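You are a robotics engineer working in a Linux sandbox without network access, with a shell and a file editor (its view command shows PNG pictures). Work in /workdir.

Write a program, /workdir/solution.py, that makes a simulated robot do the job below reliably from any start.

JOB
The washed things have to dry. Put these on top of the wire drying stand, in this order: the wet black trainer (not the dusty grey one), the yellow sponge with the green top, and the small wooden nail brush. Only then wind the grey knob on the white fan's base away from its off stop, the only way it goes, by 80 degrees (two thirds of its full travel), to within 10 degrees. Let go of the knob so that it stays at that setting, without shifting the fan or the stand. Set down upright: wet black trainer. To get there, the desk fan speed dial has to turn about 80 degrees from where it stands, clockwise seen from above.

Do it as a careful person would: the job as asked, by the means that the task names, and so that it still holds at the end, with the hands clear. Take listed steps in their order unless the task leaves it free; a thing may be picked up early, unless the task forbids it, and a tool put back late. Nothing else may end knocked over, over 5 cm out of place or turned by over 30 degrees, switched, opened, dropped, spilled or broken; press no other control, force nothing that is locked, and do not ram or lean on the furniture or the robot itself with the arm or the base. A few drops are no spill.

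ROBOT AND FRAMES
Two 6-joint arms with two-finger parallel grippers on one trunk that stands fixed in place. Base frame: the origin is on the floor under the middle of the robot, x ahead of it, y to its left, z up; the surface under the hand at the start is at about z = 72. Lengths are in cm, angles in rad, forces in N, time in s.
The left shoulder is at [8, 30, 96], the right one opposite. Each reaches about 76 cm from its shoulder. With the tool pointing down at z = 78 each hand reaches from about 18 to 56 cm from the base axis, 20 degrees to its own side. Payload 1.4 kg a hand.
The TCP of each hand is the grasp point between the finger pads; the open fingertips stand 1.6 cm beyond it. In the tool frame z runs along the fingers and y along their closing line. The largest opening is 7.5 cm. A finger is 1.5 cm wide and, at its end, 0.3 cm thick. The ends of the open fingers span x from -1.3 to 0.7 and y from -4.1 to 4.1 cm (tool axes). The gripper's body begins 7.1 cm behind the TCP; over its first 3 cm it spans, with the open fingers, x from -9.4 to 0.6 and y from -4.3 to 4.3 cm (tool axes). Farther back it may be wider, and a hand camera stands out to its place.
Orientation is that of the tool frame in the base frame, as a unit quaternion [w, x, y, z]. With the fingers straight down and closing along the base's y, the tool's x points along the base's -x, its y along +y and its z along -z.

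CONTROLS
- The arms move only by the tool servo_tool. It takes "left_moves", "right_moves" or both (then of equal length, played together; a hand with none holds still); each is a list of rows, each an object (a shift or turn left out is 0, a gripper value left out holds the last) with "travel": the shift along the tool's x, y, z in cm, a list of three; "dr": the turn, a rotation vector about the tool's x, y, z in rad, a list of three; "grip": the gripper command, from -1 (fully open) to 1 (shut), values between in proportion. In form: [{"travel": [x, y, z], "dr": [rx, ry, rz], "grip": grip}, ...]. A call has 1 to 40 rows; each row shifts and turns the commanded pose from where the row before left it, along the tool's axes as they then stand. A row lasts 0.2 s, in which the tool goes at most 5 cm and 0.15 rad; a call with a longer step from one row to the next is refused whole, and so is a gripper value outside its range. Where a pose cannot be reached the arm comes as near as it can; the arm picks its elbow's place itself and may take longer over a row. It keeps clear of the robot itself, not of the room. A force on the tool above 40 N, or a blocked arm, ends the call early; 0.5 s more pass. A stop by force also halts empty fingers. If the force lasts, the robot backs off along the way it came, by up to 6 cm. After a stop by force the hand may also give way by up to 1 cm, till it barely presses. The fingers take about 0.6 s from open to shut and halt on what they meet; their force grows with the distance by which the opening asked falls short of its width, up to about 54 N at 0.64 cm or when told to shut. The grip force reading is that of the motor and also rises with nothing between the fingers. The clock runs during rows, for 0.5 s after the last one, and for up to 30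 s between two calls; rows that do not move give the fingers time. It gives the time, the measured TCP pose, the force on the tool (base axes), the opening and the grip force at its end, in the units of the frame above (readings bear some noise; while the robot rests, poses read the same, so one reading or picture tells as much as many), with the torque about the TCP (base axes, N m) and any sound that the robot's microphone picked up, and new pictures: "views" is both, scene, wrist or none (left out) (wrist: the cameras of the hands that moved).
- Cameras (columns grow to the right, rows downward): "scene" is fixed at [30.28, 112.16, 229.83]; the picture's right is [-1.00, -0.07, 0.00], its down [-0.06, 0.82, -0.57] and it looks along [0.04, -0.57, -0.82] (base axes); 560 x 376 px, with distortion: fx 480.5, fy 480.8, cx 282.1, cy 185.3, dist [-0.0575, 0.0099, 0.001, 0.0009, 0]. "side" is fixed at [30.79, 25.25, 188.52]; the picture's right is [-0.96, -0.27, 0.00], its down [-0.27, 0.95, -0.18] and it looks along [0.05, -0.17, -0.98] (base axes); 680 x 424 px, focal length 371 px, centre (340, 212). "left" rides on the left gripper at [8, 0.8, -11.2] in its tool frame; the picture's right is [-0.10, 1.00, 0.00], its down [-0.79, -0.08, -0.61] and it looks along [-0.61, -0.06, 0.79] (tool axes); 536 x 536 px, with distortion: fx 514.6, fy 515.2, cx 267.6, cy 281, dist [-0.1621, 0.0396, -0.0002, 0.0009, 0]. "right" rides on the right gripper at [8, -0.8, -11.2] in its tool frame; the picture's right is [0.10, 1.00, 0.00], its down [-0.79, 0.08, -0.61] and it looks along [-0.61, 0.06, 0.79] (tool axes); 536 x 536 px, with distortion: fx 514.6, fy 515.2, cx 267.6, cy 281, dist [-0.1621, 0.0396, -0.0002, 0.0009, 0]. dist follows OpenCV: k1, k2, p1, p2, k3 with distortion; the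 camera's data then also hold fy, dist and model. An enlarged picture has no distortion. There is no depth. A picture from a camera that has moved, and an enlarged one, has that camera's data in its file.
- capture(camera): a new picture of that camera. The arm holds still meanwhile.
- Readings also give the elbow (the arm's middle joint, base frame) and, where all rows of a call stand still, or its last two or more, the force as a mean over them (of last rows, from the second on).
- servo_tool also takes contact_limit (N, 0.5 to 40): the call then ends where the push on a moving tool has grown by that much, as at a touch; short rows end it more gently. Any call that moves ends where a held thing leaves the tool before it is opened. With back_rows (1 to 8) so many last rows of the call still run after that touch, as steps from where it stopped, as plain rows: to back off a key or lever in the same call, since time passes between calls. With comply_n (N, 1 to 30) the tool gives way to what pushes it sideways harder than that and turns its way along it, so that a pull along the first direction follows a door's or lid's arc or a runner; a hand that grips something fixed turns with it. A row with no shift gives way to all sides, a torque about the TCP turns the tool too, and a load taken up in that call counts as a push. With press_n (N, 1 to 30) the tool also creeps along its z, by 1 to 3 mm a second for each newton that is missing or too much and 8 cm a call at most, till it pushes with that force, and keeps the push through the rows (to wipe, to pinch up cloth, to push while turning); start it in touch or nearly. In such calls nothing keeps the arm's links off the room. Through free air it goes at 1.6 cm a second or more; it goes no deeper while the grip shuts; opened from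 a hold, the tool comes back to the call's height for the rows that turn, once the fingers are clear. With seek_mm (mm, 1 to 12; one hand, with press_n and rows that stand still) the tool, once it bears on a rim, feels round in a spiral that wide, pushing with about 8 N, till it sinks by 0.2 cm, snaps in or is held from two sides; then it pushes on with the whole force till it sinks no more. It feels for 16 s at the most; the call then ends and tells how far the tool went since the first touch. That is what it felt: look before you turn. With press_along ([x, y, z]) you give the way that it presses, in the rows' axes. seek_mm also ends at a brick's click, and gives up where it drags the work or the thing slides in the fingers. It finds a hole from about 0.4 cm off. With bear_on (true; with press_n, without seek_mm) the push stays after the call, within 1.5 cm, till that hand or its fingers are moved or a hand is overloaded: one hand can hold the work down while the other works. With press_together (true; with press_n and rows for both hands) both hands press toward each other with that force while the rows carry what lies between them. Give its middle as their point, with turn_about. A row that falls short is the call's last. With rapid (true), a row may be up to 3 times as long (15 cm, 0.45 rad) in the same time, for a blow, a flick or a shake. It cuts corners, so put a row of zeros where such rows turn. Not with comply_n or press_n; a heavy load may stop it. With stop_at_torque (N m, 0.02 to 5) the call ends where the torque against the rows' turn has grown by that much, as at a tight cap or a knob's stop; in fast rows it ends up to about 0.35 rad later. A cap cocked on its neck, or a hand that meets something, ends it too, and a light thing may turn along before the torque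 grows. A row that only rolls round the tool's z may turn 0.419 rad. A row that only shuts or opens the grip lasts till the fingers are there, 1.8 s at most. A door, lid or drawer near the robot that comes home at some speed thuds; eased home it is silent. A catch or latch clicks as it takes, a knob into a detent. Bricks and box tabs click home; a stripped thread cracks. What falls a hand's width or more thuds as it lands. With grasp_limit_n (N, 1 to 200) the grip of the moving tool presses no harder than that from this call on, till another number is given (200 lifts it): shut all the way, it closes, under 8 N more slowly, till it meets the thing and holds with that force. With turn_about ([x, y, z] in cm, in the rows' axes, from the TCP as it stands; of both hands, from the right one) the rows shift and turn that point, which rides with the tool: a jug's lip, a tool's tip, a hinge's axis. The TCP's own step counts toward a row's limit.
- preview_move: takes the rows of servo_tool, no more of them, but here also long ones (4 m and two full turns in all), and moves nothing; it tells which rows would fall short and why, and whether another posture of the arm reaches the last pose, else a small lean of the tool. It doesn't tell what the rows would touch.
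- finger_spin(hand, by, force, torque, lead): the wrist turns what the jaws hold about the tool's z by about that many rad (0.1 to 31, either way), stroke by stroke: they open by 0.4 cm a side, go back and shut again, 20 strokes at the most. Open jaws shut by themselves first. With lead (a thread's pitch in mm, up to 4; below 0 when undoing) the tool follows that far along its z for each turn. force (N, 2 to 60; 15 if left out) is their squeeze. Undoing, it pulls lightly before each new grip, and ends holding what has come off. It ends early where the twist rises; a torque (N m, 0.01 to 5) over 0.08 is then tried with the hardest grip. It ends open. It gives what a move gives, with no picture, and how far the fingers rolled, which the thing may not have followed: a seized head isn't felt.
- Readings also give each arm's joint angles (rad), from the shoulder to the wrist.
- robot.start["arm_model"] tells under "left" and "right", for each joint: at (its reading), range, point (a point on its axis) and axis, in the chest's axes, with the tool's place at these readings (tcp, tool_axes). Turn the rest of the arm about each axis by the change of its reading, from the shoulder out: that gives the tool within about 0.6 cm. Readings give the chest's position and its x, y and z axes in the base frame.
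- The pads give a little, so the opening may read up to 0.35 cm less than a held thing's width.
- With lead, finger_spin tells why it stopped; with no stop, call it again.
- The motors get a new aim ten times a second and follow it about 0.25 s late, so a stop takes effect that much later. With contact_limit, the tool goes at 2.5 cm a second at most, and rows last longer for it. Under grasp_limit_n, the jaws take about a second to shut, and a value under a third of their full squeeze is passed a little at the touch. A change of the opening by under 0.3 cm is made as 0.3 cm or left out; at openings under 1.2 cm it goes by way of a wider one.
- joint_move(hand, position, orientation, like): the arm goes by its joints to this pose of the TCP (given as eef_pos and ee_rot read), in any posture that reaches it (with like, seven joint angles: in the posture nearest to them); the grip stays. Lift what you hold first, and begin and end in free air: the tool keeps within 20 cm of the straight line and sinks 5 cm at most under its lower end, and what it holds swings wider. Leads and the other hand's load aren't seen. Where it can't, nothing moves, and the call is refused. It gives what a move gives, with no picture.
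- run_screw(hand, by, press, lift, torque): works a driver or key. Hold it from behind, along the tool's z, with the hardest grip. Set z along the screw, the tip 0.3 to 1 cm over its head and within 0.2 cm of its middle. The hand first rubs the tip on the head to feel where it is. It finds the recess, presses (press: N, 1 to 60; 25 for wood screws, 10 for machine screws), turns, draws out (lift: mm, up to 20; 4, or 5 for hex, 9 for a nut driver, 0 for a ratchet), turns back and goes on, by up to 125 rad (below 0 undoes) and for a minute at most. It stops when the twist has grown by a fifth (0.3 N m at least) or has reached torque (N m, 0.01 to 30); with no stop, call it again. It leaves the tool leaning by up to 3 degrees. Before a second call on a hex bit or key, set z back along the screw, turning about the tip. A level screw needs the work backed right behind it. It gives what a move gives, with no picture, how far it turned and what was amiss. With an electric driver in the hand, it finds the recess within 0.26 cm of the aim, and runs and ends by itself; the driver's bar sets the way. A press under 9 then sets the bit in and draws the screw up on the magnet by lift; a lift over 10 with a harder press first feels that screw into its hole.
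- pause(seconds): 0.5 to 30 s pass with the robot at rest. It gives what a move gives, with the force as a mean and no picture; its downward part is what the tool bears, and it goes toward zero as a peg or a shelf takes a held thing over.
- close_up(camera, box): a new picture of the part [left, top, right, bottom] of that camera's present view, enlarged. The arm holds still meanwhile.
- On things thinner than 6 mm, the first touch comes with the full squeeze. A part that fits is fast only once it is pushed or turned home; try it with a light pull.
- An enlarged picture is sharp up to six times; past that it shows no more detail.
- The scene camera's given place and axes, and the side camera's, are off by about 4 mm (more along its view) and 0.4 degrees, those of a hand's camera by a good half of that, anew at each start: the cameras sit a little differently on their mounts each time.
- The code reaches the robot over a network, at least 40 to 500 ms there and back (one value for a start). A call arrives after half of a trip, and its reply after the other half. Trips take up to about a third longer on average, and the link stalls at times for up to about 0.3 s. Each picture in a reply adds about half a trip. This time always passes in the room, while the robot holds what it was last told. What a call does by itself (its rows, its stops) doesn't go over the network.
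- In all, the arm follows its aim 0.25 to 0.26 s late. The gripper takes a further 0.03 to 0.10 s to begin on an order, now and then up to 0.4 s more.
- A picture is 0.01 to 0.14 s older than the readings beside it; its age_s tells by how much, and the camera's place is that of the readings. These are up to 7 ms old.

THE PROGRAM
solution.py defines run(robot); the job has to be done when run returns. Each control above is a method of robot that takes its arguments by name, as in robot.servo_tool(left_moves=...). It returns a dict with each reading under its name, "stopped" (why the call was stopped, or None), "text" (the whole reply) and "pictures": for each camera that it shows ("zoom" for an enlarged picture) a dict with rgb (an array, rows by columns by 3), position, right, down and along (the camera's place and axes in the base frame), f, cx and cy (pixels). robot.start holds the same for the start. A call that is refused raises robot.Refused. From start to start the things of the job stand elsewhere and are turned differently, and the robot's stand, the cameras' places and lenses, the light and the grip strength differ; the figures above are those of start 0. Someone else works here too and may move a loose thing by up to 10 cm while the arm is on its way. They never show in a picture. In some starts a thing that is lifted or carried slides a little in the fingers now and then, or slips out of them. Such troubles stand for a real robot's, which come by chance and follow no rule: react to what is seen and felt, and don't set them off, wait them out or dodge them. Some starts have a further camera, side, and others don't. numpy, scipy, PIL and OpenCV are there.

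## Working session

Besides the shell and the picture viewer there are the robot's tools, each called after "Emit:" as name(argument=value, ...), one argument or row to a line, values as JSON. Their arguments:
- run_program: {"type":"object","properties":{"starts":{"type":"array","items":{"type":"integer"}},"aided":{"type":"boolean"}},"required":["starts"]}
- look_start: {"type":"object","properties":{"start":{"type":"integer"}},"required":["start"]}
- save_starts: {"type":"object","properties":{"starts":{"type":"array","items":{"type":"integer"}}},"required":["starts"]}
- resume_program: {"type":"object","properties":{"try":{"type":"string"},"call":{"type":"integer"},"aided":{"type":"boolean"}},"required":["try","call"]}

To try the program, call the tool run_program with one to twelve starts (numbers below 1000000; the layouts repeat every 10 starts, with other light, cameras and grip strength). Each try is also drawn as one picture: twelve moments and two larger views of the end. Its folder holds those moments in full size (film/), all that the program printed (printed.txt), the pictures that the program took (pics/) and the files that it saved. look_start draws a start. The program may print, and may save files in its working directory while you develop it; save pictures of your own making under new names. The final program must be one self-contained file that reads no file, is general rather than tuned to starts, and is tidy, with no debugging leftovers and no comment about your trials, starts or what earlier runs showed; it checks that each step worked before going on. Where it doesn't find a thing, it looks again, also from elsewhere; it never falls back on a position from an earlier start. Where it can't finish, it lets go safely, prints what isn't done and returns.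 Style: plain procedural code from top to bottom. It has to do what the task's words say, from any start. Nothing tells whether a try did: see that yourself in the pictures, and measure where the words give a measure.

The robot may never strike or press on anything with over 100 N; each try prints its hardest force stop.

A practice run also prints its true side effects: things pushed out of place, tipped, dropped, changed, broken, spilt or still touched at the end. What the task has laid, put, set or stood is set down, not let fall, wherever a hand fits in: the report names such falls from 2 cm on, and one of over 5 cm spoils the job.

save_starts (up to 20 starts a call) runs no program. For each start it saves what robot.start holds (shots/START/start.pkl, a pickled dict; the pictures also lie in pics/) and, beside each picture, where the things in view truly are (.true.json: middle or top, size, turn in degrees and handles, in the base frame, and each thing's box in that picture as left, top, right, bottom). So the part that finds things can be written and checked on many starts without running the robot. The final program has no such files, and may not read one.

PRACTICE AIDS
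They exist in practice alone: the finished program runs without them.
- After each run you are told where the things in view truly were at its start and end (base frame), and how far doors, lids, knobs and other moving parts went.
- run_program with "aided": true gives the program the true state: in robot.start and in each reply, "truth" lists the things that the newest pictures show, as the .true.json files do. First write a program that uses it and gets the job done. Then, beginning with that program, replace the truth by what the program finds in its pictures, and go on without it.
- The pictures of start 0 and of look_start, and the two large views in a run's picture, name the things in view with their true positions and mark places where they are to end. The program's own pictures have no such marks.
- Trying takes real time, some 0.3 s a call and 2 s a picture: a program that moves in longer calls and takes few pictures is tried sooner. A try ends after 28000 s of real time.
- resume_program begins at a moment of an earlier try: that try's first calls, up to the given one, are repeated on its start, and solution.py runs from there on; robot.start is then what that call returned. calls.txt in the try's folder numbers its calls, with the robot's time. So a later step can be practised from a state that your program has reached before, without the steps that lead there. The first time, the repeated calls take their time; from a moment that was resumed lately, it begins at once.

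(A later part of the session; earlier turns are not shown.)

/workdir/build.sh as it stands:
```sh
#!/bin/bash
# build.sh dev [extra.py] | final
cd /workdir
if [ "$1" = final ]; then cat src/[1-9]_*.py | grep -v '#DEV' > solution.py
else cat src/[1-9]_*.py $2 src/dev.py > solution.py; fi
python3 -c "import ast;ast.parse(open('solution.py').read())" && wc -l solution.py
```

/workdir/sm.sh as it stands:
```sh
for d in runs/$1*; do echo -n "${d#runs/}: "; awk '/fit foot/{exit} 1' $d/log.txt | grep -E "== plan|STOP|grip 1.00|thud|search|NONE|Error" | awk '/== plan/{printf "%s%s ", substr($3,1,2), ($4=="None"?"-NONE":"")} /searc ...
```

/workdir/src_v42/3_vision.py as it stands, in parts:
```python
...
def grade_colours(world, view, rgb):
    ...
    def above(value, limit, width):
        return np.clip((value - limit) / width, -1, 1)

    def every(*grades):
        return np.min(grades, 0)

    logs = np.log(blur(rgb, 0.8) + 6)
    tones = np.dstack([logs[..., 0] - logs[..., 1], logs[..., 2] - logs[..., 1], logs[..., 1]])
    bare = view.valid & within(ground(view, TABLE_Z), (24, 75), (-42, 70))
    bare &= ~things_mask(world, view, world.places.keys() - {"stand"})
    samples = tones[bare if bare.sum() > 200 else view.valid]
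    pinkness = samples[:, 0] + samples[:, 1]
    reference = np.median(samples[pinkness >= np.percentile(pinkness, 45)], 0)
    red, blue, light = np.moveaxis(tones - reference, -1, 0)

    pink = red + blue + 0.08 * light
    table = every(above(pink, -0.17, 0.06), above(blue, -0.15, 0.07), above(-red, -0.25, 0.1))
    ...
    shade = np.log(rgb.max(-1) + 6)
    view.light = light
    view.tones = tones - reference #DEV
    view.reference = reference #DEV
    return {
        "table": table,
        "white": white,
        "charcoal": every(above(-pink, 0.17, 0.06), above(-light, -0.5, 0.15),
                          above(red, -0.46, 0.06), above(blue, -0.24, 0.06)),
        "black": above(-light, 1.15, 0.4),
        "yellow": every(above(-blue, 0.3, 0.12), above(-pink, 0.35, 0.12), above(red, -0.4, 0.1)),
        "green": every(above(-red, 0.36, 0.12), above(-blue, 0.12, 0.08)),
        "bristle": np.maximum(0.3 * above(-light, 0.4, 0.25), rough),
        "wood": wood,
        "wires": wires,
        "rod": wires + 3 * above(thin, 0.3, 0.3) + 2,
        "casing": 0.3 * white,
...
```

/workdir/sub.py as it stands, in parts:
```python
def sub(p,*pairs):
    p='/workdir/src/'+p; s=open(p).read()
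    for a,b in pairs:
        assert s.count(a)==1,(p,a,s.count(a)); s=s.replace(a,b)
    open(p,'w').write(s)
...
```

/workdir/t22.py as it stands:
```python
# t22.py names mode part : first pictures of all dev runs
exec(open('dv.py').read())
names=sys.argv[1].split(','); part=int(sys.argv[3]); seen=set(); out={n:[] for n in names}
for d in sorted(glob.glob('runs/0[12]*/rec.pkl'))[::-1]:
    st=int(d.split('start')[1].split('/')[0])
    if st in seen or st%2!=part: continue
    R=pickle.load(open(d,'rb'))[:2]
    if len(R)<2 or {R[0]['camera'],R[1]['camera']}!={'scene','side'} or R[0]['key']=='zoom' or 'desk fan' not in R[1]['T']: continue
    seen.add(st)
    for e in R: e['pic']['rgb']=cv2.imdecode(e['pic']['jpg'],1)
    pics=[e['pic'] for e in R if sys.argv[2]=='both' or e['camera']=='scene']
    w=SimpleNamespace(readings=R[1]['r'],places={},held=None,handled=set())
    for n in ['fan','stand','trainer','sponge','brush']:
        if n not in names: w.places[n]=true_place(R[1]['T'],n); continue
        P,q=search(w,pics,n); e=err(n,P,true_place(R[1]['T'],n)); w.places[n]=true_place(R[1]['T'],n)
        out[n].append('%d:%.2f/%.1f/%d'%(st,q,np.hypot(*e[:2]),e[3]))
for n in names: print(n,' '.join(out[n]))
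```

```bash
cd /workdir && export OMP_NUM_THREADS=1 OPENBLAS_NUM_THREADS=1 && head -20 dv.py && (time (python3 t22.py trainer,sponge,brush,fan,stand both 0 > b0.txt 2>&1 & python3 t22.py trainer,sponge,brush,fan,stand both 1 > b1.txt 2>&1; wait)) 2>&1 | tail -4; cat b0.txt b1.txt | cut -c1-900
```

```text
# offline vision harness
import sys,time,json,pickle,glob
exec(''.join(open('src/'+f).read() for f in('1_head.py','2_shapes.py','3_vision.py','4_plan.py')))
from sheet import sheet
def station(world,hand):
    w,x,y,z=world.readings[hand+'_ee_rot']
    return station_of(place_at(world.readings[hand+'_eef_pos'],Rotation.from_quat([x,y,z,w]).as_matrix()))
KEY={'trainer':'wet trainer','brush':'nail brush','stand':'wire drying stand','sponge':'sponge','fan':'desk fan speed dial'}
def truth_file(i):
    T={}
    for c in ('scene','side'):
        for t in json.load(open(f'shots/{i}/pics/000_{c}.true.json'))['things']:
            if 'centre' in t: T[t['name']]=t
    return T
def true_place(T,n):
    if n=='foot': n='fan'
    if n=='knob': F=true_place(T,'fan'); return F@place_at(KNOB,turn(-UP*T[KEY['fan']]['now']*DEG))
    t=T[KEY[n]]
    if n=='sponge': c=np.array(t['corners'])[:,:2]; D=(c[:,None]-c).reshape(-1,2); d=np.linalg.norm(D,axis=1); yaw=bearing(D[abs(d-9).argmin()]) if abs(d-9).min()<abs(d-6).min()+.1 else bearing(D[abs(d-6).argmin()])+np.pi/2; z=t['top_z']-3.2
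    elif n=='fan': yaw=(T['desk fan']['yaw']+90)*DEG; z=72

real	5m46.886s
user	10m45.646s
sys	0m4.373s
trainer 98:0.51/1.1/-4 96:0.68/0.6/0 94:0.56/0.7/-1 80:0.75/0.6/0 92:0.61/0.4/0 90:0.64/0.3/0 86:0.69/0.5/-1 88:0.61/1.4/-2 84:0.48/1.2/-3 82:0.57/0.2/1 78:0.68/1.0/0 74:0.63/1.5/0 72:0.59/0.5/0 70:0.72/0.7/0 58:0.61/0.5/-1 52:0.69/0.3/4 50:0.69/0.8/0 42:0.68/0.9/0 56:0.76/0.5/-1 54:0.54/0.6/0 48:0.59/0.4/-3 46:0.69/0.6/-1 44:0.54/0.5/0 40:0.71/0.7/0 8:0.71/1.1/0 16:0.71/1.1/0 14:0.62/1.1/0 12:0.67/0.2/1 6:0.77/0.6/-1 2:0.62/0.8/-2 0:0.74/0.8/0 4:0.72/0.8/-2
sponge 98:0.60/0.5/-4 96:0.63/0.4/1 94:0.64/0.7/0 80:0.72/0.8/0 92:0.68/0.7/1 90:0.74/0.5/0 86:0.49/1.1/-1 88:0.75/0.5/0 84:0.63/0.2/-1 82:0.55/0.4/0 78:0.74/0.7/0 74:0.75/0.7/0 72:0.66/0.4/0 70:0.75/1.0/0 58:0.63/0.5/1 52:0.66/0.2/0 50:0.68/1.3/2 42:0.70/0.3/0 56:0.62/0.5/0 54:0.68/0.2/0 48:0.64/0.8/0 46:0.51/0.5/0 44:0.60/0.1/0 40:0.68/0.2/-1 8:0.66/0.3/-1 16:0.51/0.6/0 14:0.72/0.3/0 12:0.69/0.1/1 6:0.61/0.2/0 2:0.60/0.5/0 0:0.64/0.7/0 4:0.66/0.2/0
brush 98:0.78/0.5/0 96:0.72/0.2/0 94:0.59/0.4/0 80:0.86/0.5/0 92:0.58/0.4/0 90:0.74/0.5/1 86:0.59/1.0/-1 88:0.65/0.4/-1 84:0.68/0.3/-1 82:0.54/0.4/0 78:0.72/0.5/0 74:0.77/0.8/0 72:0.68/0.6/0 70:0.76/0.7/0 58:0.52/0.9/0 52:0.56/0.3/-2 50:0.68/0.9/0 42:0.69/0.3/0 56:0.80/0.5/2 54:0.67/0.5/3 48:0.74/1.1/0 46:0.55/0.7/0 44:0.64/0.1/4 40:0.80/0.1/0 8:0.81/0.6/0 16:0.66/0.6/0 14:0.76/0.2/0 12:0.61/0.3/0 6:0.69/0.2/0 2:0.58/0.3/1 0:0.84/0.5/-1 4:0.68/0.1/0
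fan 98:0.77/0.6/0 96:0.90/0.3/-4 94:0.80/1.0/-8 80:0.91/1.1/-3 92:0.82/0.4/-8 90:0.84/0.9/-3 86:0.79/0.2/-5 88:0.89/0.8/-5 84:0.83/0.6/-1 82:0.72/1.0/-7 78:0.87/1.2/-6 74:0.91/0.9/-2 72:0.87/0.3/-4 70:0.88/0.6/-4 58:0.85/0.5/-3 52:0.86/0.9/-6 50:0.88/1.6/-4 42:0.90/0.4/-5 56:0.89/0.3/-2 54:0.86/0.5/-6 48:0.82/0.8/-7 46:0.76/0.6/-5 44:0.83/1.0/-6 40:0.89/0.6/-3 8:0.86/0.3/-1 16:0.68/0.3/-3 14:0.89/0.3/-2 12:0.89/0.5/-6 6:0.76/1.0/-6 2:0.78/0.8/-6 0:0.88/0.6/-4 4:0.89/0.3/-5
stand 98:0.79/0.3/0 96:0.87/0.2/0 94:0.87/0.6/0 80:0.80/0.6/0 92:0.82/0.5/0 90:0.84/0.4/0 86:0.76/0.8/0 88:0.89/0.5/0 84:0.84/0.2/0 82:0.82/0.6/0 78:0.82/0.6/0 74:0.90/0.8/0 72:0.75/0.7/0 70:0.83/0.6/0 58:0.83/0.6/0 52:0.81/0.5/0 50:0.83/0.9/0 42:0.85/0.3/0 56:0.88/0.5/0 54:0.88/0.3/0 48:0.80/0.9/0 46:0.78/0.7/0 44:0.82/0.1/0 40:0.73/0.2/0 8:0.82/0.3/1 16:0.80/0.7/0 14:0.84/0.1/0 12:0.78/0.0/0 6:0.82/0.2/0 2:0.73/0.5/0 0:0.68/0.2/0 4:0.87/0.2/0
trainer 97:0.64/0.3/1 95:0.72/0.4/0 93:0.71/0.2/0 91:0.56/0.7/4 83:0.68/0.3/0 89:0.64/1.0/2 87:0.61/0.5/0 85:0.75/0.4/1 81:0.61/0.6/0 71:0.55/0.7/0 75:0.78/0.3/0 59:0.57/0.3/-1 53:0.68/1.0/0 49:0.69/1.2/1 47:0.62/0.5/0 55:0.75/0.6/0 51:0.64/0.9/-2 45:0.77/0.5/-1 43:0.76/0.2/0 41:0.71/0.6/-1 9:0.61/0.7/0 15:0.73/0.2/0 13:0.70/0.6/0 11:0.53/0.9/2 7:0.69/0.1/1 5:0.73/0.8/-1 3:0.69/0.3/0 1:0.64/0.1/-2
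sponge 97:0.72/0.2/-1 95:0.63/0.6/-1 93:0.60/0.1/2 91:0.71/0.6/1 83:0.63/0.4/0 89:0.54/0.3/0 87:0.68/0.9/0 85:0.72/0.7/0 81:0.72/0.4/-2 71:0.64/0.5/1 75:0.76/0.1/0 59:0.54/0.3/0 53:0.71/0.5/1 49:0.56/0.4/0 47:0.69/0.5/0 55:0.75/0.4/0 51:0.63/0.2/0 45:0.72/0.4/0 43:0.74/0.5/0 41:0.77/0.1/0 9:0.58/0.4/0 15:0.75/0.6/-1 13:0.69/0.2/0 11:0.69/0.4/0 7:0.64/0.3/0 5:0.62/1.0/-6 3:0.76/0.3/0 1:0.75/0.3/1
brush 97:0.74/0.2/0 95:0.62/0.6/-1 93:0.54/0.3/-2 91:0.77/0.7/0 83:0.55/0.2/1 89:0.67/0.5/-1 87:0.73/0.5/2 85:0.75/0.4/2 81:0.75/0.2/0 71:0.73/0.5/0 75:0.75/0.2/0 59:0.67/0.2/0 53:0.64/0.6/0 49:0.68/0.4/0 47:0.73/0.1/3 55:0.73/0.3/0 51:0.89/0.3/0 45:0.75/0.4/0 43:0.69/0.4/2 41:0.77/0.2/0 9:0.80/0.6/0 15:0.70/0.2/-1 13:0.62/0.2/3 11:0.91/0.4/0 7:0.71/0.2/2 5:0.60/0.6/1 3:0.65/0.1/1 1:0.86/0.3/0
fan 97:0.84/0.6/-7 95:0.76/1.2/-8 93:0.83/1.0/-3 91:0.84/0.6/-4 83:0.71/0.8/-8 89:0.86/0.3/-3 87:0.84/1.0/-5 85:0.89/0.3/-4 81:0.86/1.1/-5 71:0.78/1.1/-5 75:0.89/0.3/-1 59:0.81/0.9/-5 53:0.77/0.7/-4 49:0.83/0.9/-3 47:0.83/0.8/-1 55:0.79/0.3/-1 51:0.80/1.2/-2 45:0.88/0.4/-3 43:0.85/0.8/-4 41:0.82/0.4/-1 9:0.74/0.2/0 15:0.86/0.7/-1 13:0.88/0.2/-3 11:0.77/1.0/-8 7:0.84/1.0/-8 5:0.86/1.0/-7 3:0.87/0.7/-7 1:0.88/0.2/-2
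stand 97:0.79/1.4/0 95:0.84/0.7/0 93:0.84/0.3/0 91:0.83/0.5/0 83:0.84/0.2/0 89:0.85/0.4/0 87:0.86/0.4/0 85:0.86/0.7/0 81:0.85/0.3/0 71:0.85/1.0/0 75:0.80/0.1/0 59:0.71/0.1/0 53:0.90/0.6/0 49:0.90/0.4/0 47:0.81/0.3/0 55:0.76/0.3/0 51:0.72/0.5/0 45:0.85/0.3/0 43:0.89/0.3/0 41:0.87/0.4/0 9:0.80/0.2/0 15:0.87/0.4/0 13:0.88/0.2/0 11:0.84/0.2/0 7:0.73/0.2/0 5:0.86/0.8/0 3:0.90/0.1/0 1:0.85/0.1/0
```

```bash
cd /workdir && export OMP_NUM_THREADS=1 OPENBLAS_NUM_THREADS=1 && python3 - <<'E'
from sub import *
sub('3_vision.py',
 ("(24, 75), (-42, 70))","(24, 82), (-42, 70))"),
 ("""above(red, -0.46, 0.06), above(blue, -0.24, 0.06)),""","""above(red, min(-0.46, -0.17 - reference[0]), 0.06),
                          above(blue, -0.24, 0.06)),"""))
E
(time (python3 t22.py trainer,sponge,brush,fan,stand both 0 > a0.txt 2>&1 & python3 t22.py trainer,sponge,brush,fan,stand both 1 > a1.txt 2>&1; wait)) 2>&1 | tail -4
python3 - <<'E'
import numpy as np
def load(fs):
    D={}
    for f in fs:
        for l in open(f):
            p=l.split()
            for e in p[1:]:
                s,v=e.split(':'); D[p[0],int(s)]=[float(x) for x in v.split('/')]
    return D
B=load(['b0.txt','b1.txt']);A=load(['a0.txt','a1.txt'])
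for n in 'trainer sponge brush fan stand'.split():
    b=np.array([B[k] for k in B if k[0]==n]);a=np.array([A[k] for k in B if k[0]==n])
    print(n,'q min/med',b[:,0].min(),np.median(b[:,0]),'->',a[:,0].min(),np.median(a[:,0]),'err max/mean',b[:,1].max(),b[:,1].mean().round(2),'->',a[:,1].max(),a[:,1].mean().round(2),'ang',abs(b[:,2]).max(),abs(a[:,2]).max())
E
```

```text
real	5m1.846s
user	9m19.485s
sys	0m6.140s
trainer q min/med 0.48 0.68 -> 0.48 0.68 err max/mean 1.5 0.63 -> 1.5 0.64 ang 4.0 4.0
sponge q min/med 0.49 0.67 -> 0.49 0.67 err max/mean 1.3 0.46 -> 1.3 0.46 ang 6.0 4.0
brush q min/med 0.52 0.695 -> 0.52 0.695 err max/mean 1.1 0.42 -> 1.1 0.41 ang 4.0 4.0
fan q min/med 0.68 0.845 -> 0.66 0.85 err max/mean 1.6 0.68 -> 1.6 0.68 ang 8.0 9.0
stand q min/med 0.68 0.835 -> 0.68 0.835 err max/mean 1.4 0.43 -> 1.4 0.43 ang 1.0 0.0
```

```bash
cd /workdir && ./build.sh dev
```

```text
1624 solution.py
```

Emit:
run_program(
  starts=[1035,313,314,315,316,317,318,319,320,321],
  aided=true,
)

```text
start 1035: the program ran to its end; ended at 329 s after 156 calls; force stops 0; side effects: none; picture: runs/112_start1035/film.png
truly, at the start (base frame, cm): wet trainer middle [51.5, 33.1, 77.5], turned -178.0 degrees; wire drying stand top [53.1, 4.3, 84.8], turned -80.0 degrees; sponge middle [38.5, -26.2, 73.6]; nail brush middle [29.2, 6.0, 73.7], turned 65.0 degrees; desk fan speed dial middle [61.3, -28.2, 76.7], turned to 0.0 degrees (shut 0.0, open 120.0); desk fan vanes middle [63.5, -30.0, 98.5], turned to -0.6 degrees (shut 0.0, open 180.0); desk fan middle [66.7, -32.6, 91.9], turned -129.0 degrees; wire drying stand middle [53.1, 4.3, 78.4], turned -80.0 degrees
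truly, at the end (base frame, cm): wet trainer middle [51.6, 12.9, 90.3], turned -178.0 degrees; wire drying stand top [53.1, 4.3, 84.8], turned -80.0 degrees; sponge middle [58.3, -2.2, 86.4]; nail brush middle [46.4, 0.6, 86.5], turned 46.0 degrees; desk fan speed dial middle [61.3, -28.2, 76.7], turned to 78.7 degrees (shut 0.0, open 120.0); desk fan vanes middle [63.5, -30.0, 98.5], turned to 103125.7 degrees (shut 0.0, open 180.0)
truly, parts that move: desk fan speed dial turns from 0 (shut) to 120 (open) degrees: 0 at the start, 0 to 78.7 on the way, 78.7 at the end; desk fan vanes turns from 0 (shut) to 180 (open) degrees: -0.6 at the start, -0.6 to 103126 on the way, 103126 at the end
Done: trainer, sponge and brush are on the stand, and the knob is set.

start 313: the program ran to its end; ended at 285 s after 154 calls; force stops 0; side effects: none; picture: runs/112_start313/film.png
truly, at the start (base frame, cm): wet trainer middle [49.3, 30.1, 77.5], turned 180.0 degrees; wire drying stand top [58.8, 0.8, 84.8], turned -180.0 degrees; sponge middle [33.5, -22.6, 73.6]; nail brush middle [28.6, 0.5, 73.7], turned 42.0 degrees; desk fan speed dial middle [61.3, -28.2, 76.7], turned to 0.0 degrees (shut 0.0, open 120.0); desk fan vanes middle [63.5, -30.0, 98.5], turned to -0.6 degrees (shut 0.0, open 180.0); desk fan middle [66.7, -32.6, 91.9], turned -129.0 degrees; wire drying stand middle [58.8, 0.8, 78.4], turned -180.0 degrees
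truly, at the end (base frame, cm): wet trainer middle [53.2, 7.1, 90.3], turned 160.0 degrees; wire drying stand top [58.8, 0.8, 84.8], turned -180.0 degrees; sponge middle [66.7, -4.5, 86.4]; nail brush middle [49.0, -3.2, 86.5], turned -10.0 degrees; desk fan speed dial middle [61.3, -28.1, 76.7], turned to 78.2 degrees (shut 0.0, open 120.0); desk fan vanes middle [63.5, -29.9, 98.5], turned to 86720.7 degrees (shut 0.0, open 180.0)
truly, parts that move: desk fan speed dial turns from 0 (shut) to 120 (open) degrees: 0 at the start, 0 to 78.2 on the way, 78.2 at the end; desk fan vanes turns from 0 (shut) to 180 (open) degrees: -0.6 at the start, -0.6 to 86720.7 on the way, 86720.7 at the end
Done: trainer, sponge and brush are on the stand, and the knob is set.

start 314: the program ran to its end; ended at 292 s after 157 calls; force stops 0; side effects: none; picture: runs/112_start314/film.png
truly, at the start (base frame, cm): wet trainer middle [32.7, 36.1, 77.5], turned 26.0 degrees; wire drying stand top [53.4, -0.4, 84.8], turned 166.0 degrees; sponge middle [29.0, -14.1, 73.6]; nail brush middle [27.9, 9.2, 73.7], turned -127.0 degrees; desk fan speed dial middle [56.3, -33.2, 76.7], turned to 0.0 degrees (shut 0.0, open 120.0); desk fan vanes middle [58.5, -35.0, 98.5], turned to -0.6 degrees (shut 0.0, open 180.0); desk fan middle [61.7, -37.6, 91.9], turned -129.0 degrees; wire drying stand middle [53.4, -0.4, 78.4], turned 166.0 degrees; desk fan cord middle [76.3, -47.8, 73.2]
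truly, at the end (base frame, cm): wet trainer middle [44.2, 4.7, 90.3], turned -98.0 degrees; wire drying stand top [53.4, -0.4, 84.8], turned 166.0 degrees; sponge middle [58.4, 1.6, 86.4]; nail brush middle [52.4, -8.5, 86.5], turned 178.0 degrees; desk fan speed dial middle [56.3, -33.1, 76.7], turned to 79.7 degrees (shut 0.0, open 120.0); desk fan vanes middle [58.5, -34.9, 98.5], turned to 102166.8 degrees (shut 0.0, open 180.0); desk fan middle [61.7, -37.6, 91.9], turned -129.0 degrees
truly, parts that move: desk fan speed dial turns from 0 (shut) to 120 (open) degrees: 0 at the start, 0 to 79.7 on the way, 79.7 at the end; desk fan vanes turns from 0 (shut) to 180 (open) degrees: -0.6 at the start, -0.6 to 102167 on the way, 102167 at the end
Done: trainer, sponge and brush are on the stand, and the knob is set.

start 315: the program ran to its end; ended at 513 s after 255 calls; force stops 0; side effects: none; picture: runs/112_start315/film.png
truly, at the start (base frame, cm): wet trainer middle [51.5, 33.1, 77.5], turned -178.0 degrees; wire drying stand top [53.1, 4.3, 84.8], turned -80.0 degrees; sponge middle [38.5, -26.2, 73.6]; nail brush middle [29.2, 6.0, 73.7], turned 65.0 degrees; desk fan speed dial middle [61.3, -28.2, 76.7], turned to 0.0 degrees (shut 0.0, open 120.0); desk fan vanes middle [63.5, -30.0, 98.5], turned to -0.6 degrees (shut 0.0, open 180.0); desk fan middle [66.7, -32.6, 91.9], turned -129.0 degrees; wire drying stand middle [53.1, 4.3, 78.4], turned -80.0 degrees
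truly, at the end (base frame, cm): wet trainer middle [52.2, 9.3, 90.3], turned 168.0 degrees; wire drying stand top [53.1, 4.3, 84.8], turned -80.0 degrees; sponge middle [61.9, -3.2, 86.4]; nail brush middle [47.3, -3.6, 86.5], turned 84.0 degrees; desk fan speed dial middle [61.3, -28.2, 76.7], turned to 79.5 degrees (shut 0.0, open 120.0); desk fan vanes middle [63.5, -30.0, 98.5], turned to 96084.8 degrees (shut 0.0, open 180.0)
truly, parts that move: desk fan speed dial turns from 0 (shut) to 120 (open) degrees: 0 at the start, 0 to 79.5 on the way, 79.5 at the end; desk fan vanes turns from 0 (shut) to 180 (open) degrees: -0.6 at the start, -0.6 to 96084.8 on the way, 96084.8 at the end
Done: trainer, sponge and brush are on the stand, and the knob is set.

start 316: the program ran to its end; ended at 340 s after 162 calls; force stops 0; side effects: none; picture: runs/112_start316/film.png
truly, at the start (base frame, cm): wet trainer middle [53.0, 39.5, 77.5], turned 133.0 degrees; wire drying stand top [49.1, 2.7, 84.8], turned 91.0 degrees; sponge middle [29.5, -24.0, 73.6]; nail brush middle [29.2, 13.4, 73.7], turned -105.0 degrees; desk fan speed dial middle [61.3, -28.2, 76.7], turned to 0.0 degrees (shut 0.0, open 120.0); desk fan vanes middle [63.5, -30.0, 98.5], turned to -0.6 degrees (shut 0.0, open 180.0); desk fan middle [66.7, -32.6, 91.9], turned -129.0 degrees; wire drying stand middle [49.1, 2.7, 78.4], turned 91.0 degrees
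truly, at the end (base frame, cm): wet trainer middle [49.1, 10.4, 90.3], turned -152.0 degrees; wire drying stand top [49.1, 2.7, 84.8], turned 91.0 degrees; sponge middle [54.5, -3.5, 86.4]; nail brush middle [41.9, -1.8, 86.5], turned -19.0 degrees; desk fan speed dial middle [61.3, -28.2, 76.7], turned to 79.9 degrees (shut 0.0, open 120.0); desk fan vanes middle [63.5, -30.0, 98.5], turned to 98002.8 degrees (shut 0.0, open 180.0); wire drying stand middle [49.1, 2.7, 78.4], turned 91.0 degrees
truly, parts that move: desk fan speed dial turns from 0 (shut) to 120 (open) degrees: 0 at the start, 0 to 79.9 on the way, 79.9 at the end; desk fan vanes turns from 0 (shut) to 180 (open) degrees: -0.6 at the start, -0.6 to 98002.8 on the way, 98002.8 at the end
Done: trainer, sponge and brush are on the stand, and the knob is set.

start 317: the program ran to its end; ended at 271 s after 152 calls; force stops 0; side effects: none; picture: runs/112_start317/film.png
truly, at the start (base frame, cm): wet trainer middle [43.2, 36.4, 77.5], turned 170.0 degrees; wire drying stand top [58.0, 5.5, 84.8], turned 83.0 degrees; sponge middle [44.2, -23.5, 73.6]; nail brush middle [36.4, 16.0, 73.7], turned 152.0 degrees; desk fan speed dial middle [66.3, -28.2, 76.7], turned to 0.0 degrees (shut 0.0, open 120.0); desk fan vanes middle [68.5, -30.0, 98.5], turned to -0.6 degrees (shut 0.0, open 180.0); wire drying stand middle [58.0, 5.5, 78.4], turned 83.0 degrees; desk fan middle [71.7, -32.6, 91.9], turned -129.0 degrees
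truly, at the end (base frame, cm): wet trainer middle [54.3, 14.0, 90.3], turned 140.0 degrees; wire drying stand top [58.0, 5.5, 84.8], turned 83.0 degrees; sponge middle [63.7, -2.0, 86.4]; nail brush middle [51.9, -0.7, 86.5], turned 124.0 degrees; desk fan speed dial middle [66.3, -28.1, 76.7], turned to 78.1 degrees (shut 0.0, open 120.0)
truly, parts that move: desk fan speed dial turns from 0 (shut) to 120 (open) degrees: 0 at the start, 0 to 78.1 on the way, 78.1 at the end; desk fan vanes turns from 0 (shut) to 180 (open) degrees: -0.6 at the start, -0.6 to 63315.1 on the way, 63315.1 at the end
Done: trainer, sponge and brush are on the stand, and the knob is set.

start 318: the program ran to its end; ended at 347 s after 189 calls; force stops 0; side effects: none; picture: runs/112_start318/film.png
truly, at the start (base frame, cm): wet trainer middle [36.9, 36.9, 77.5], turned 47.0 degrees; wire drying stand top [49.9, 3.6, 84.8], turned 176.0 degrees; sponge middle [30.0, -29.0, 73.6]; nail brush middle [24.9, 5.3, 73.7], turned 91.0 degrees; desk fan speed dial middle [56.3, -28.2, 76.7], turned to 0.0 degrees (shut 0.0, open 120.0); wire drying stand middle [49.9, 3.6, 78.4], turned 176.0 degrees; desk fan vanes middle [58.5, -30.0, 98.5], turned to -0.6 degrees (shut 0.0, open 180.0); desk fan middle [61.7, -32.6, 91.9], turned -129.0 degrees
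truly, at the end (base frame, cm): wet trainer middle [55.5, 4.2, 90.3], turned -65.0 degrees; wire drying stand top [49.9, 3.6, 84.8], turned 177.0 degrees; sponge middle [42.7, -1.0, 86.4]; nail brush middle [40.7, 10.1, 86.5], turned 117.0 degrees; desk fan speed dial middle [56.3, -28.1, 76.7], turned to 78.3 degrees (shut 0.0, open 120.0); desk fan vanes middle [58.5, -30.0, 98.5], turned to 104639.8 degrees (shut 0.0, open 180.0); desk fan middle [61.7, -32.6, 91.9], turned -129.0 degrees
truly, parts that move: desk fan speed dial turns from 0 (shut) to 120 (open) degrees: 0 at the start, 0 to 78.3 on the way, 78.3 at the end; desk fan vanes turns from 0 (shut) to 180 (open) degrees: -0.6 at the start, -0.6 to 104640 on the way, 104640 at the end
Done: trainer, sponge and brush are on the stand, and the knob is set.

start 319: the program ran to its end; ended at 320 s after 162 calls; force stops 0; side effects: none; picture: runs/112_start319/film.png
truly, at the start (base frame, cm): wet trainer middle [46.7, 40.6, 77.5], turned -136.0 degrees; wire drying stand top [51.6, 4.8, 84.8], turned 89.0 degrees; sponge middle [28.9, -14.9, 73.6]; nail brush middle [29.2, 14.9, 73.7], turned 52.0 degrees; desk fan speed dial middle [61.3, -28.2, 76.7], turned to 0.0 degrees (shut 0.0, open 120.0); desk fan vanes middle [63.5, -30.0, 98.5], turned to -0.6 degrees (shut 0.0, open 180.0); desk fan middle [66.7, -32.6, 91.9], turned -129.0 degrees; wire drying stand middle [51.6, 4.8, 78.4], turned 89.0 degrees
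truly, at the end (base frame, cm): wet trainer middle [52.3, 11.8, 90.3], turned 154.0 degrees; wire drying stand top [51.6, 4.8, 84.8], turned 89.0 degrees; sponge middle [53.9, -3.0, 86.4]; nail brush middle [43.8, 0.8, 86.5], turned 81.0 degrees; desk fan speed dial middle [61.3, -28.2, 76.7], turned to 79.2 degrees (shut 0.0, open 120.0); desk fan vanes middle [63.5, -30.0, 98.5], turned to 114354.3 degrees (shut 0.0, open 180.0)
truly, parts that move: desk fan speed dial turns from 0 (shut) to 120 (open) degrees: 0 at the start, 0 to 79.2 on the way, 79.2 at the end; desk fan vanes turns from 0 (shut) to 180 (open) degrees: -0.6 at the start, -0.6 to 114354 on the way, 114354 at the end
Done: trainer, sponge and brush are on the stand, and the knob is set.

start 320: the program ran to its end; ended at 324 s after 155 calls; force stops 1, the hardest at 40 N; side effects: none; picture: runs/112_start320/film.png
truly, at the start (base frame, cm): wet trainer middle [39.6, 39.9, 77.5], turned -78.0 degrees; wire drying stand top [57.4, 5.8, 84.8], turned -154.0 degrees; sponge middle [38.1, -32.7, 73.6]; nail brush middle [31.5, 12.0, 73.7], turned 63.0 degrees; desk fan speed dial middle [61.3, -28.2, 76.7], turned to 0.0 degrees (shut 0.0, open 120.0); desk fan vanes middle [63.5, -30.0, 98.5], turned to -0.6 degrees (shut 0.0, open 180.0); desk fan middle [66.7, -32.6, 91.9], turned -129.0 degrees; wire drying stand middle [57.4, 5.8, 78.4], turned -154.0 degrees
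truly, at the end (base frame, cm): wet trainer middle [60.7, 8.3, 90.3], turned -36.0 degrees; wire drying stand top [57.4, 5.8, 84.8], turned -153.0 degrees; sponge middle [54.7, -3.4, 86.4]; nail brush middle [45.9, 5.7, 86.5], turned 140.0 degrees; desk fan speed dial middle [61.3, -28.1, 76.7], turned to 79.7 degrees (shut 0.0, open 120.0); desk fan vanes middle [63.5, -30.0, 98.5], turned to 97573.7 degrees (shut 0.0, open 180.0)
truly, parts that move: desk fan speed dial turns from 0 (shut) to 120 (open) degrees: 0 at the start, 0 to 79.7 on the way, 79.7 at the end; desk fan vanes turns from 0 (shut) to 180 (open) degrees: -0.6 at the start, -0.6 to 97573.7 on the way, 97573.7 at the end
Done: trainer, sponge and brush are on the stand, and the knob is set.

start 321: the program ran to its end; ended at 363 s after 163 calls; force stops 0; side effects: none; picture: runs/112_start321/film.png
truly, at the start (base frame, cm): wet trainer middle [33.0, 32.4, 77.5], turned -66.0 degrees; wire drying stand top [58.2, 3.7, 84.8], turned -93.0 degrees; sponge middle [34.2, -17.0, 73.6]; nail brush middle [38.3, 10.6, 73.7], turned 118.0 degrees; desk fan speed dial middle [61.3, -28.2, 76.7], turned to 0.0 degrees (shut 0.0, open 120.0); desk fan vanes middle [63.5, -30.0, 98.5], turned to -0.6 degrees (shut 0.0, open 180.0); desk fan middle [66.7, -32.6, 91.9], turned -129.0 degrees; wire drying stand middle [58.2, 3.7, 78.4], turned -93.0 degrees
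truly, at the end (base frame, cm): wet trainer middle [59.9, 10.3, 90.3], turned -50.0 degrees; wire drying stand top [58.2, 3.7, 84.8], turned -93.0 degrees; sponge middle [55.0, -4.8, 86.4]; nail brush middle [51.7, 6.1, 86.5], turned 124.0 degrees; desk fan speed dial middle [61.3, -28.2, 76.7], turned to 78.4 degrees (shut 0.0, open 120.0); desk fan vanes middle [63.5, -30.0, 98.5], turned to 106885.6 degrees (shut 0.0, open 180.0)
truly, parts that move: desk fan speed dial turns from 0 (shut) to 120 (open) degrees: 0 at the start, 0 to 78.4 on the way, 78.4 at the end; desk fan vanes turns from 0 (shut) to 180 (open) degrees: -0.6 at the start, -0.6 to 106886 on the way, 106886 at the end
Done: trainer, sponge and brush are on the stand, and the knob is set.
```

```bash
cd /workdir && bash sm.sh 112; grep -n "STOP" runs/112_start320/log.txt; awk '/STOP/{f=NR} {a[NR]=$0} END{for(i=f-25;i<f+12;i++) print substr(a[i],1,230)}' runs/112_start320/log.txt
```

```text
112_start1035: sf.87 ss.83 st.77 ss.80 sb.76 tr (0.92) (0.88) sp (5.35) (0.0) br (3.58) |0.3/0.0|76.9/78.7
112_start313: sf.79 ss.90 st.73 ss.71 sb.58 tr (0.72) (0.72) (0.64) (0.6) sp (5.24) (0.0) br (3.58) |-1.1/0.0|75.6/78.2
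112_start314: sf.87 ss.85 st.69 ss.81 sb.74 tr st.63 tr (0.97) (0.9) sp (5.36) (0.0) br (3.56) |-0.7/0.0|77.7/79.7
112_start315: sf.81 ss.85 st.73 ss.75 sb.79 tr (0.7) (0.7) sp (5.38) (0.0) br (3.58) LEFT STOP (0.0) sb.87 sb.91 br (3.55) (0.0) sb.64 sb.95 br (3.58) LEFT STOP sb.63 sb.92 br (3.58) |-0.3/0.0|77.6/79.5
112_start316: sf.84 ss.88 st.76 ss.61 sb.66 tr (0.96) (0.96) sp (5.36) (0.0) br sb.73 br (3.72) |0.9/0.0|78.5/79.9
112_start317: sf.80 ss.75 st.62 ss.64 sb.70 tr (0.71) (0.71) sp (5.36) (0.0) br (3.59) |-1.6/0.0|77.6/78.1
112_start318: sf.88 ss.85 st.69 ss.79 sb.68 tr (0.77) (0.77) LEFT STOP (0.0) st.68 tr st.73 tr (0.81) (0.8) sp (5.26) (0.0) br (3.62) |0.3/0.0|78.5/78.3
112_start319: sf.83 ss.71 st.64 ss.61 sb.73 tr (0.66) (0.66) sp (5.62) (0.0) br sb.91 br (3.74) |0.3/0.0|77.0/79.2
112_start320: sf.74 ss.73 st.61 ss.65 sb.69 tr (0.99) (0.86) sp (5.3) (0.0) br (3.74) |-0.3/0.0|77.1/79.7
112_start321: sf.84 ss.82 st.56 ss.76 sb.83 tr st.66 tr (0.9) (0.86) sp (5.26) (0.0) br (3.74) |-0.3/0.0|76.2/78.4
168: 236.6 r n9  57.2 -26.0 81.8 -39.6 -2.6 48.3 w 7.5 F [3 1 0] STOP stopped in row 9 (right hand): the force on the tool passed its limit at 40 
      truth nail brush [45.9, 5.7, 86.5] 140.0 0 
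 201.3 l n1 grip -0.36 45.8 6.3 87.6 -44.8 7.7 20.7 w 5.15 F [-3  2 -2]  
 203.4 l n6  45.5 6.0 91.3 -45.1 7.5 19.9 w 5.15 F [-1  2 -3]  
 204.5 l n1  45.4 5.8 92.2 -44.7 7.5 20.9 w 5.15 F [ 1  0 -2]  
 205.7 l n1 grip -0.36 45.4 5.8 92.2 -44.7 7.5 20.9 w 5.15 F [ 2 -1 -1]  
 207.7 l n6  43.5 6.7 96.2 -44.8 8.0 21.2 w 5.15 F [ 1  0 -2]  
   fit brush #25 q 0.82 up [-0. -0.] moved 1.6 err [-0.4  0.4  0.  -4.1] tilt 0
   path 31.7 20.4 98.2 -16.4 4.0 17.8 > 21.1 32.9 100.0 9.8 0.0 15.0 > 21.0 33.0 100.0 10.0 0.0 15.0
 212.6 l n14  20.9 33.1 100.5 10.4 -0.0 15.7 w 5.15 F [ 1 -2  0]  
   fit brush #27 q 0.81 up [-0. -0.] moved 1.1 err [ 0.4 -0.   0.   0.1] tilt 0
   fit trainer #29 q 0.59 up [0. 0.] moved 0.3 err [-0.  -0.4  0.   0.5] tilt 0
   fit sponge #31 q 0.76 up [ 0. -0.] moved 0.1 err [ 0.2 -0.2 -0.   0.8] tilt None
   fit brush #33 q 0.81 up [-0. -0.] moved 0.0 err [ 0.4 -0.   0.   0. ] tilt 0
 218.6 r n1 grip -1.00 20.9 -33.1 100.3 -10.1 -0.2 15.0 w 7.5 F [1 1 0]  
   path 24.4 -31.3 98.6 -12.2 -0.2 16.0 > 27.8 -29.8 96.9 -15.1 -0.1 18.0 > 55.2 -21.7 84.5 -48.0 0.0 20.0
 223.0 r n15  54.3 -20.9 85.1 -46.8 -0.0 19.1 w 7.48 F [-11  -3   0]  
      truth desk fan speed dial [61.3, -28.2, 76.8]   0.0
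 224.3 r n2  54.5 -20.9 84.9 -46.8 -0.7 18.6 w 7.48 F [-14   1   0]  
      truth desk fan speed dial [61.4, -28.2, 76.9]   0.0
 225.6 r n2  55.1 -20.9 84.6 -46.8 0.2 19.6 w 7.48 F [-1  6  4]  
   fit foot #34 q 0.88 up [0. 3.] moved 4.1 err [0.2 0.2 1.4 2.6] tilt None
   fit knob #36 q 0.91 up [0. 3.] moved 0.2 err [-0.2 -0.   1.2  3. ] tilt None
   READ -0.3 true 0.0
   path 49.0 -19.4 88.7 -36.7 -0.7 40.1 > 49.7 -20.7 88.1 -36.9 -2.0 42.3 > 57.4 -24.8 81.5 -36.5 -2.9 46.8
      truth desk fan speed dial [61.3, -28.1, 76.7]   0.0
 236.6 r n9  57.2 -26.0 81.8 -39.6 -2.6 48.3 w 7.5 F [3 1 0] STOP stopped in row 9 (right hand): the force on the tool passed its limit at 40 
   path 54.4 -24.5 81.2 -25.0 -2.8 52.3 > 54.3 -25.0 81.0 -28.0 -3.0 54.9 > 57.0 -25.5 81.5 -26.5 -3.2 46.3
 239.1 r n6  56.9 -25.5 82.1 -26.3 -2.8 47.3 w 7.5 F [-6 -2  1]  
   fit foot #37 q 0.51 up [0. 6.] moved 1.4 err [-0.9 -0.3  1.3  3. ] tilt None
 242.0 r n1 grip -0.44 56.9 -25.5 82.0 -26.5 -3.0 46.8 w 5.39 F [-5 -1  1]  
 244.4 r n8  57.3 -26.6 79.6 -24.6 -5.2 66.4 w 5.39 F [0 0 2]  
 245.4 r n1  57.0 -26.4 79.4 -24.2 -6.0 66.4 w 5.39 F [2 1 2]  
   fit profile #39 q 0.19 up [0. 6.] moved 0.7 err [-0.8 -0.4  0.4  3.3] tilt None
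   fit fingers #39 q 0.47 up [ 47. -24.] moved 0.3 
   sight [-0.03  0.62 -0.58] dark 0.54
 250.7 r n6  58.9 -27.1 77.7 -24.5 -6.7 67.0 w 5.39 F [-5  0  3]  
 251.9 r n1  59.7 -27.1 78.1 -24.2 -5.6 67.6 w 5.39 F [ 0  1 -2]  
```

```bash
cd /workdir && head -30 runs/112_start320/log.txt | cut -c1-200; sed -n 168,215p runs/112_start320/log.txt | cut -c1-200; ls runs/112_start320/pics | tail -22; cat runs/112_start320/calls.txt | tail -50 | cut -c1-150
```

```text
   2.7 l n10  21.1 32.8 100.1 10.0 0.3 15.4 w 7.5 F [2 0 4]  
   5.5 r n10  21.3 -33.0 100.2 -10.2 -0.4 15.4 w 7.5 F [1 2 3]  
   search fan #1 q 0.74 (array([ 65.9, -33.6,  72. ]), array([0., 0., 1.])) err [-0.  -1.6  0.  -9. ] tilt None
   search stand #1 q 0.73 (array([57.8,  5.6, 72. ]), array([0., 0., 1.])) err [ 0.4 -0.2  0.   0.8] tilt 0
   search trainer #1 q 0.61 (array([39.8, 40. , 72. ]), array([0., 0., 1.])) err [0.2 0.1 0.  0.8] tilt 0
   search sponge #1 q 0.65 (array([ 38.7, -33. ,  72. ]), array([0., 0., 1.])) err [ 0.6 -0.3  0.   0.9] tilt None
   search brush #1 q 0.69 (array([31.9, 11.6, 72. ]), array([0., 0., 1.])) err [ 0.4 -0.4  0.   0.1] tilt 0
   fit trainer #3 q 0.63 up [0. 0.] moved 0.2 err [ 0.2  0.2  0.  -0. ] tilt 0
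== plan trainer ('left', '41.0 46.2 77.8 -68.0 8.0 28.0', '3.4', '->', '57.1 13.6 90.6 -35.2 8.0 28.0', '10.6')
  28.4 l n1 grip -1.00 21.1 32.8 100.1 10.0 0.3 15.3 w 7.5 F [2 0 1]  
   path 21.3 33.0 99.9 8.9 0.3 15.4 > 26.4 37.5 96.4 -13.6 4.1 19.8 > 38.9 48.4 86.2 -68.0 8.0 28.0
  32.4 l n14  38.6 48.3 86.2 -68.1 7.9 27.9 w 7.5 F [-6 -7 -1]  
   fit collar #4 q 0.50 up [0. 0.] moved 0.5 err [-0.1 -0.3  0.2 -0. ] tilt 0
  34.7 l n4  40.1 46.4 84.1 -68.1 8.5 27.9 w 7.5 F [0 0 2]  
  35.9 l n2  40.2 45.5 83.1 -68.1 8.1 28.1 w 7.5 F [0 2 2]  
   fit collar #5 q 0.43 up [0. 0.] moved 0.2 err [-0.2 -0.4  0.1 -0. ] tilt 0
  37.8 l n1 grip -0.17 40.2 45.4 83.1 -68.2 8.1 27.9 w 4.4 F [0 0 2]  
  39.9 l n6  40.0 45.4 81.7 -67.6 7.8 28.3 w 4.4 F [0 1 0]  
   aside -0.17
  42.3 l n5  40.6 45.8 78.0 -67.7 7.9 28.2 w 4.4 F [-1  0  3]  
   target 40.6 45.6 77.9 -68.0 8.0 28.0
      truth wet trainer [39.7, 39.6, 77.5] -72.0 0 
  45.6 l n1 grip 1.00 40.7 45.7 77.9 -68.0 8.2 28.2 w 0.99 F [1 2 2]  
      truth wet trainer [39.6, 39.6, 77.6] -70.0 2 
  47.1 l n1 grip 1.00 40.4 45.7 78.1 -67.9 7.6 28.0 w 0.86 F [0 2 5]  
      truth wet trainer [38.4, 38.8, 80.7] -70.0 1 
  49.0 l n5  39.2 45.0 81.3 -68.0 5.9 27.8 w 0.81 F [ 2  2 -7]  
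      truth wet trainer [39.1, 39.3, 82.3] -70.0 3 
  50.5 l n3  39.9 45.5 83.0 -68.0 7.6 27.4 w 0.81 F [ 2  0 -6]  
   path 46.4 38.0 96.6 -57.1 7.7 27.6 > 53.5 24.0 99.3 -45.3 7.9 27.8 > 57.1 13.6 97.8 -35.2 8.0 28.0
 236.6 r n9  57.2 -26.0 81.8 -39.6 -2.6 48.3 w 7.5 F [3 1 0] STOP stopped in row 9 (right hand): the force on the tool passed its limit at 40 
   path 54.4 -24.5 81.2 -25.0 -2.8 52.3 > 54.3 -25.0 81.0 -28.0 -3.0 54.9 > 57.0 -25.5 81.5 -26.5 -3.2 46.3
 239.1 r n6  56.9 -25.5 82.1 -26.3 -2.8 47.3 w 7.5 F [-6 -2  1]  
   fit foot #37 q 0.51 up [0. 6.] moved 1.4 err [-0.9 -0.3  1.3  3. ] tilt None
 242.0 r n1 grip -0.44 56.9 -25.5 82.0 -26.5 -3.0 46.8 w 5.39 F [-5 -1  1]  
 244.4 r n8  57.3 -26.6 79.6 -24.6 -5.2 66.4 w 5.39 F [0 0 2]  
 245.4 r n1  57.0 -26.4 79.4 -24.2 -6.0 66.4 w 5.39 F [2 1 2]  
   fit profile #39 q 0.19 up [0. 6.] moved 0.7 err [-0.8 -0.4  0.4  3.3] tilt None
   fit fingers #39 q 0.47 up [ 47. -24.] moved 0.3 
   sight [-0.03  0.62 -0.58] dark 0.54
 250.7 r n6  58.9 -27.1 77.7 -24.5 -6.7 67.0 w 5.39 F [-5  0  3]  
 251.9 r n1  59.7 -27.1 78.1 -24.2 -5.6 67.6 w 5.39 F [ 0  1 -2]  
 252.9 r n1  59.7 -27.1 78.0 -24.1 -5.8 67.7 w 5.39 F [-2  0  2]  
 254.3 r n3  59.8 -27.5 77.0 -22.2 -6.4 66.4 w 5.39 F [-1  1  1]  
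 255.4 r n1  60.1 -27.6 77.2 -21.8 -5.9 66.7 w 5.39 F [-2  0  1]  
 258.5 r n1 grip 1.00 60.2 -27.6 77.2 -21.4 -6.1 66.7 w 3.15 F [-3 -1  1]  
      truth desk fan speed dial [61.3, -28.1, 76.7]   14.8
 262.6 r n16  60.2 -27.2 77.2 -41.4 -5.4 68.5 w 3.1 F [-7 -1  3]  
 263.8 r n1 grip -0.44 60.4 -27.1 77.5 -41.6 -4.9 68.6 w 5.41 F [-4  0  2]  
 267.0 r n12  60.5 -27.4 77.0 -21.9 -5.7 67.5 w 5.41 F [ 4  2 -2]  
 268.2 r n2  60.0 -27.5 77.0 -21.5 -6.0 66.5 w 5.41 F [ 3  1 -3]  
      truth desk fan speed dial [61.3, -28.1, 76.7]   14.3
 271.1 r n1 grip 1.00 59.9 -27.5 77.0 -20.9 -6.3 66.0 w 3.12 F [1 1 0]  
      truth desk fan speed dial [61.3, -28.1, 76.7]   33.7
 275.3 r n16  59.8 -27.0 77.1 -40.2 -5.6 67.5 w 3.12 F [-5 -1  0]  
 276.5 r n1 grip -0.44 60.0 -27.1 77.5 -41.4 -5.5 68.1 w 5.43 F [-4 -1  1]  
 279.8 r n12  60.0 -27.5 77.0 -21.6 -6.3 66.5 w 5.43 F [ 4  2 -4]  
 283.0 r n1 grip 1.00 60.0 -27.5 77.1 -21.4 -6.2 66.4 w 3.17 F [ 1  1 -1]  
      truth desk fan speed dial [61.3, -28.1, 76.7]   53.6
 287.0 r n16  60.0 -27.0 77.2 -40.6 -5.2 67.2 w 3.15 F [-6 -2  2]  
      truth desk fan speed dial [61.3, -28.1, 76.7]   60.6
 288.2 r n1 grip -0.44 60.0 -27.2 77.5 -41.4 -5.2 68.1 w 5.35 F [-2 -1  2]  
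 291.5 r n12  60.0 -27.4 77.0 -21.7 -6.2 66.5 w 5.35 F [ 3  2 -3]  
 294.0 r n1 grip 1.00 59.9 -27.5 77.0 -21.5 -6.3 66.3 w 3.17 F [2 0 0]  
      truth desk fan speed dial [61.3, -28.1, 76.7]   79.7
 298.0 r n16  59.9 -27.0 77.1 -40.5 -5.3 67.0 w 3.15 F [-5 -1  2]  
 299.4 r n1 grip -0.44 60.0 -27.2 77.4 -41.5 -5.4 67.9 w 5.43 F [-3 -1  1]  
 300.4 r n1 grip -0.44 60.0 -27.2 77.4 -41.5 -5.4 67.9 w 5.43 F [-3  1  1]  
 304.0 r n14  57.5 -26.3 78.1 -25.1 -6.3 66.4 w 5.43 F [ 4  0 -2]  
 306.5 r n8  56.2 -24.5 80.5 -36.6 -5.6 48.9 w 5.43 F [-4 -3 -1]  
 307.8 r n1 grip -1.00 56.2 -24.5 80.7 -36.8 -5.6 48.9 w 7.5 F [-2 -2 -1]  
   path 44.3 -23.2 91.9 -25.0 -5.5 38.9 > 44.3 -23.0 91.0 -24.8 -5.3 38.6 > 52.5 -21.0 84.2 -36.3 -5.3 23.5
 311.3 r n11  52.7 -20.5 84.9 -35.6 -4.7 24.1 w 7.5 F [-10  -3  -1]  
 312.3 r n1  52.6 -21.0 84.3 -36.3 -5.0 23.8 w 7.5 F [-4 -1  0]  
   fit foot #40 q 0.77 up [0. 4.] moved 1.2 err [0.  0.4 1.4 3.6] tilt None
   fit knob #42 q 0.90 up [-2.  4.] moved 0.4 err [-0.3  0.4  1.2  6.1] tilt None
   READ 77.1 true 79.7
   path 39.0 -26.2 91.1 -24.9 -2.5 20.0 > 25.1 -31.4 97.9 -13.4 0.0 16.1 > 21.0 -33.0 100.0 -10.0 0.0 15.0
133_zoom.json
133_zoom.png
134_zoom.json
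134_zoom.png
140_right.json
140_right.png
141_right.json
141_right.png
142_zoom.json
142_zoom.png
146_right.json
146_right.png
150_right.json
150_right.png
151_zoom.json
151_zoom.png
183_right.json
183_right.png
184_right.json
184_right.png
185_zoom.json
185_zoom.png
106 215.4 s close_up
107 215.9 s close_up
108 216.7 s close_up
109 217.2 s close_up
110 218.6 s servo_tool
111 223.0 s servo_tool
112 224.3 s servo_tool
113 225.6 s servo_tool
114 225.9 s capture
115 226.7 s capture
116 227.3 s close_up
117 236.6 s servo_tool
118 239.1 s servo_tool
119 239.5 s capture
120 242.0 s servo_tool
121 244.4 s servo_tool
122 245.4 s servo_tool
123 245.8 s capture
124 246.3 s close_up
125 250.7 s servo_tool
126 251.9 s servo_tool
127 252.9 s servo_tool
128 254.3 s servo_tool
129 255.4 s servo_tool
130 258.5 s servo_tool
131 262.6 s servo_tool
132 263.8 s servo_tool
133 267.0 s servo_tool
134 268.2 s servo_tool
135 271.1 s servo_tool
136 275.3 s servo_tool
137 276.5 s servo_tool
138 279.8 s servo_tool
139 283.0 s servo_tool
140 287.0 s servo_tool
141 288.2 s servo_tool
142 291.5 s servo_tool
143 294.0 s servo_tool
144 298.0 s servo_tool
145 299.4 s servo_tool
146 300.4 s servo_tool
147 304.0 s servo_tool
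148 306.5 s servo_tool
149 307.8 s servo_tool
150 311.3 s servo_tool
151 312.3 s servo_tool
152 312.7 s capture
153 313.4 s capture
154 314.0 s close_up
155 323.5 s servo_tool
```

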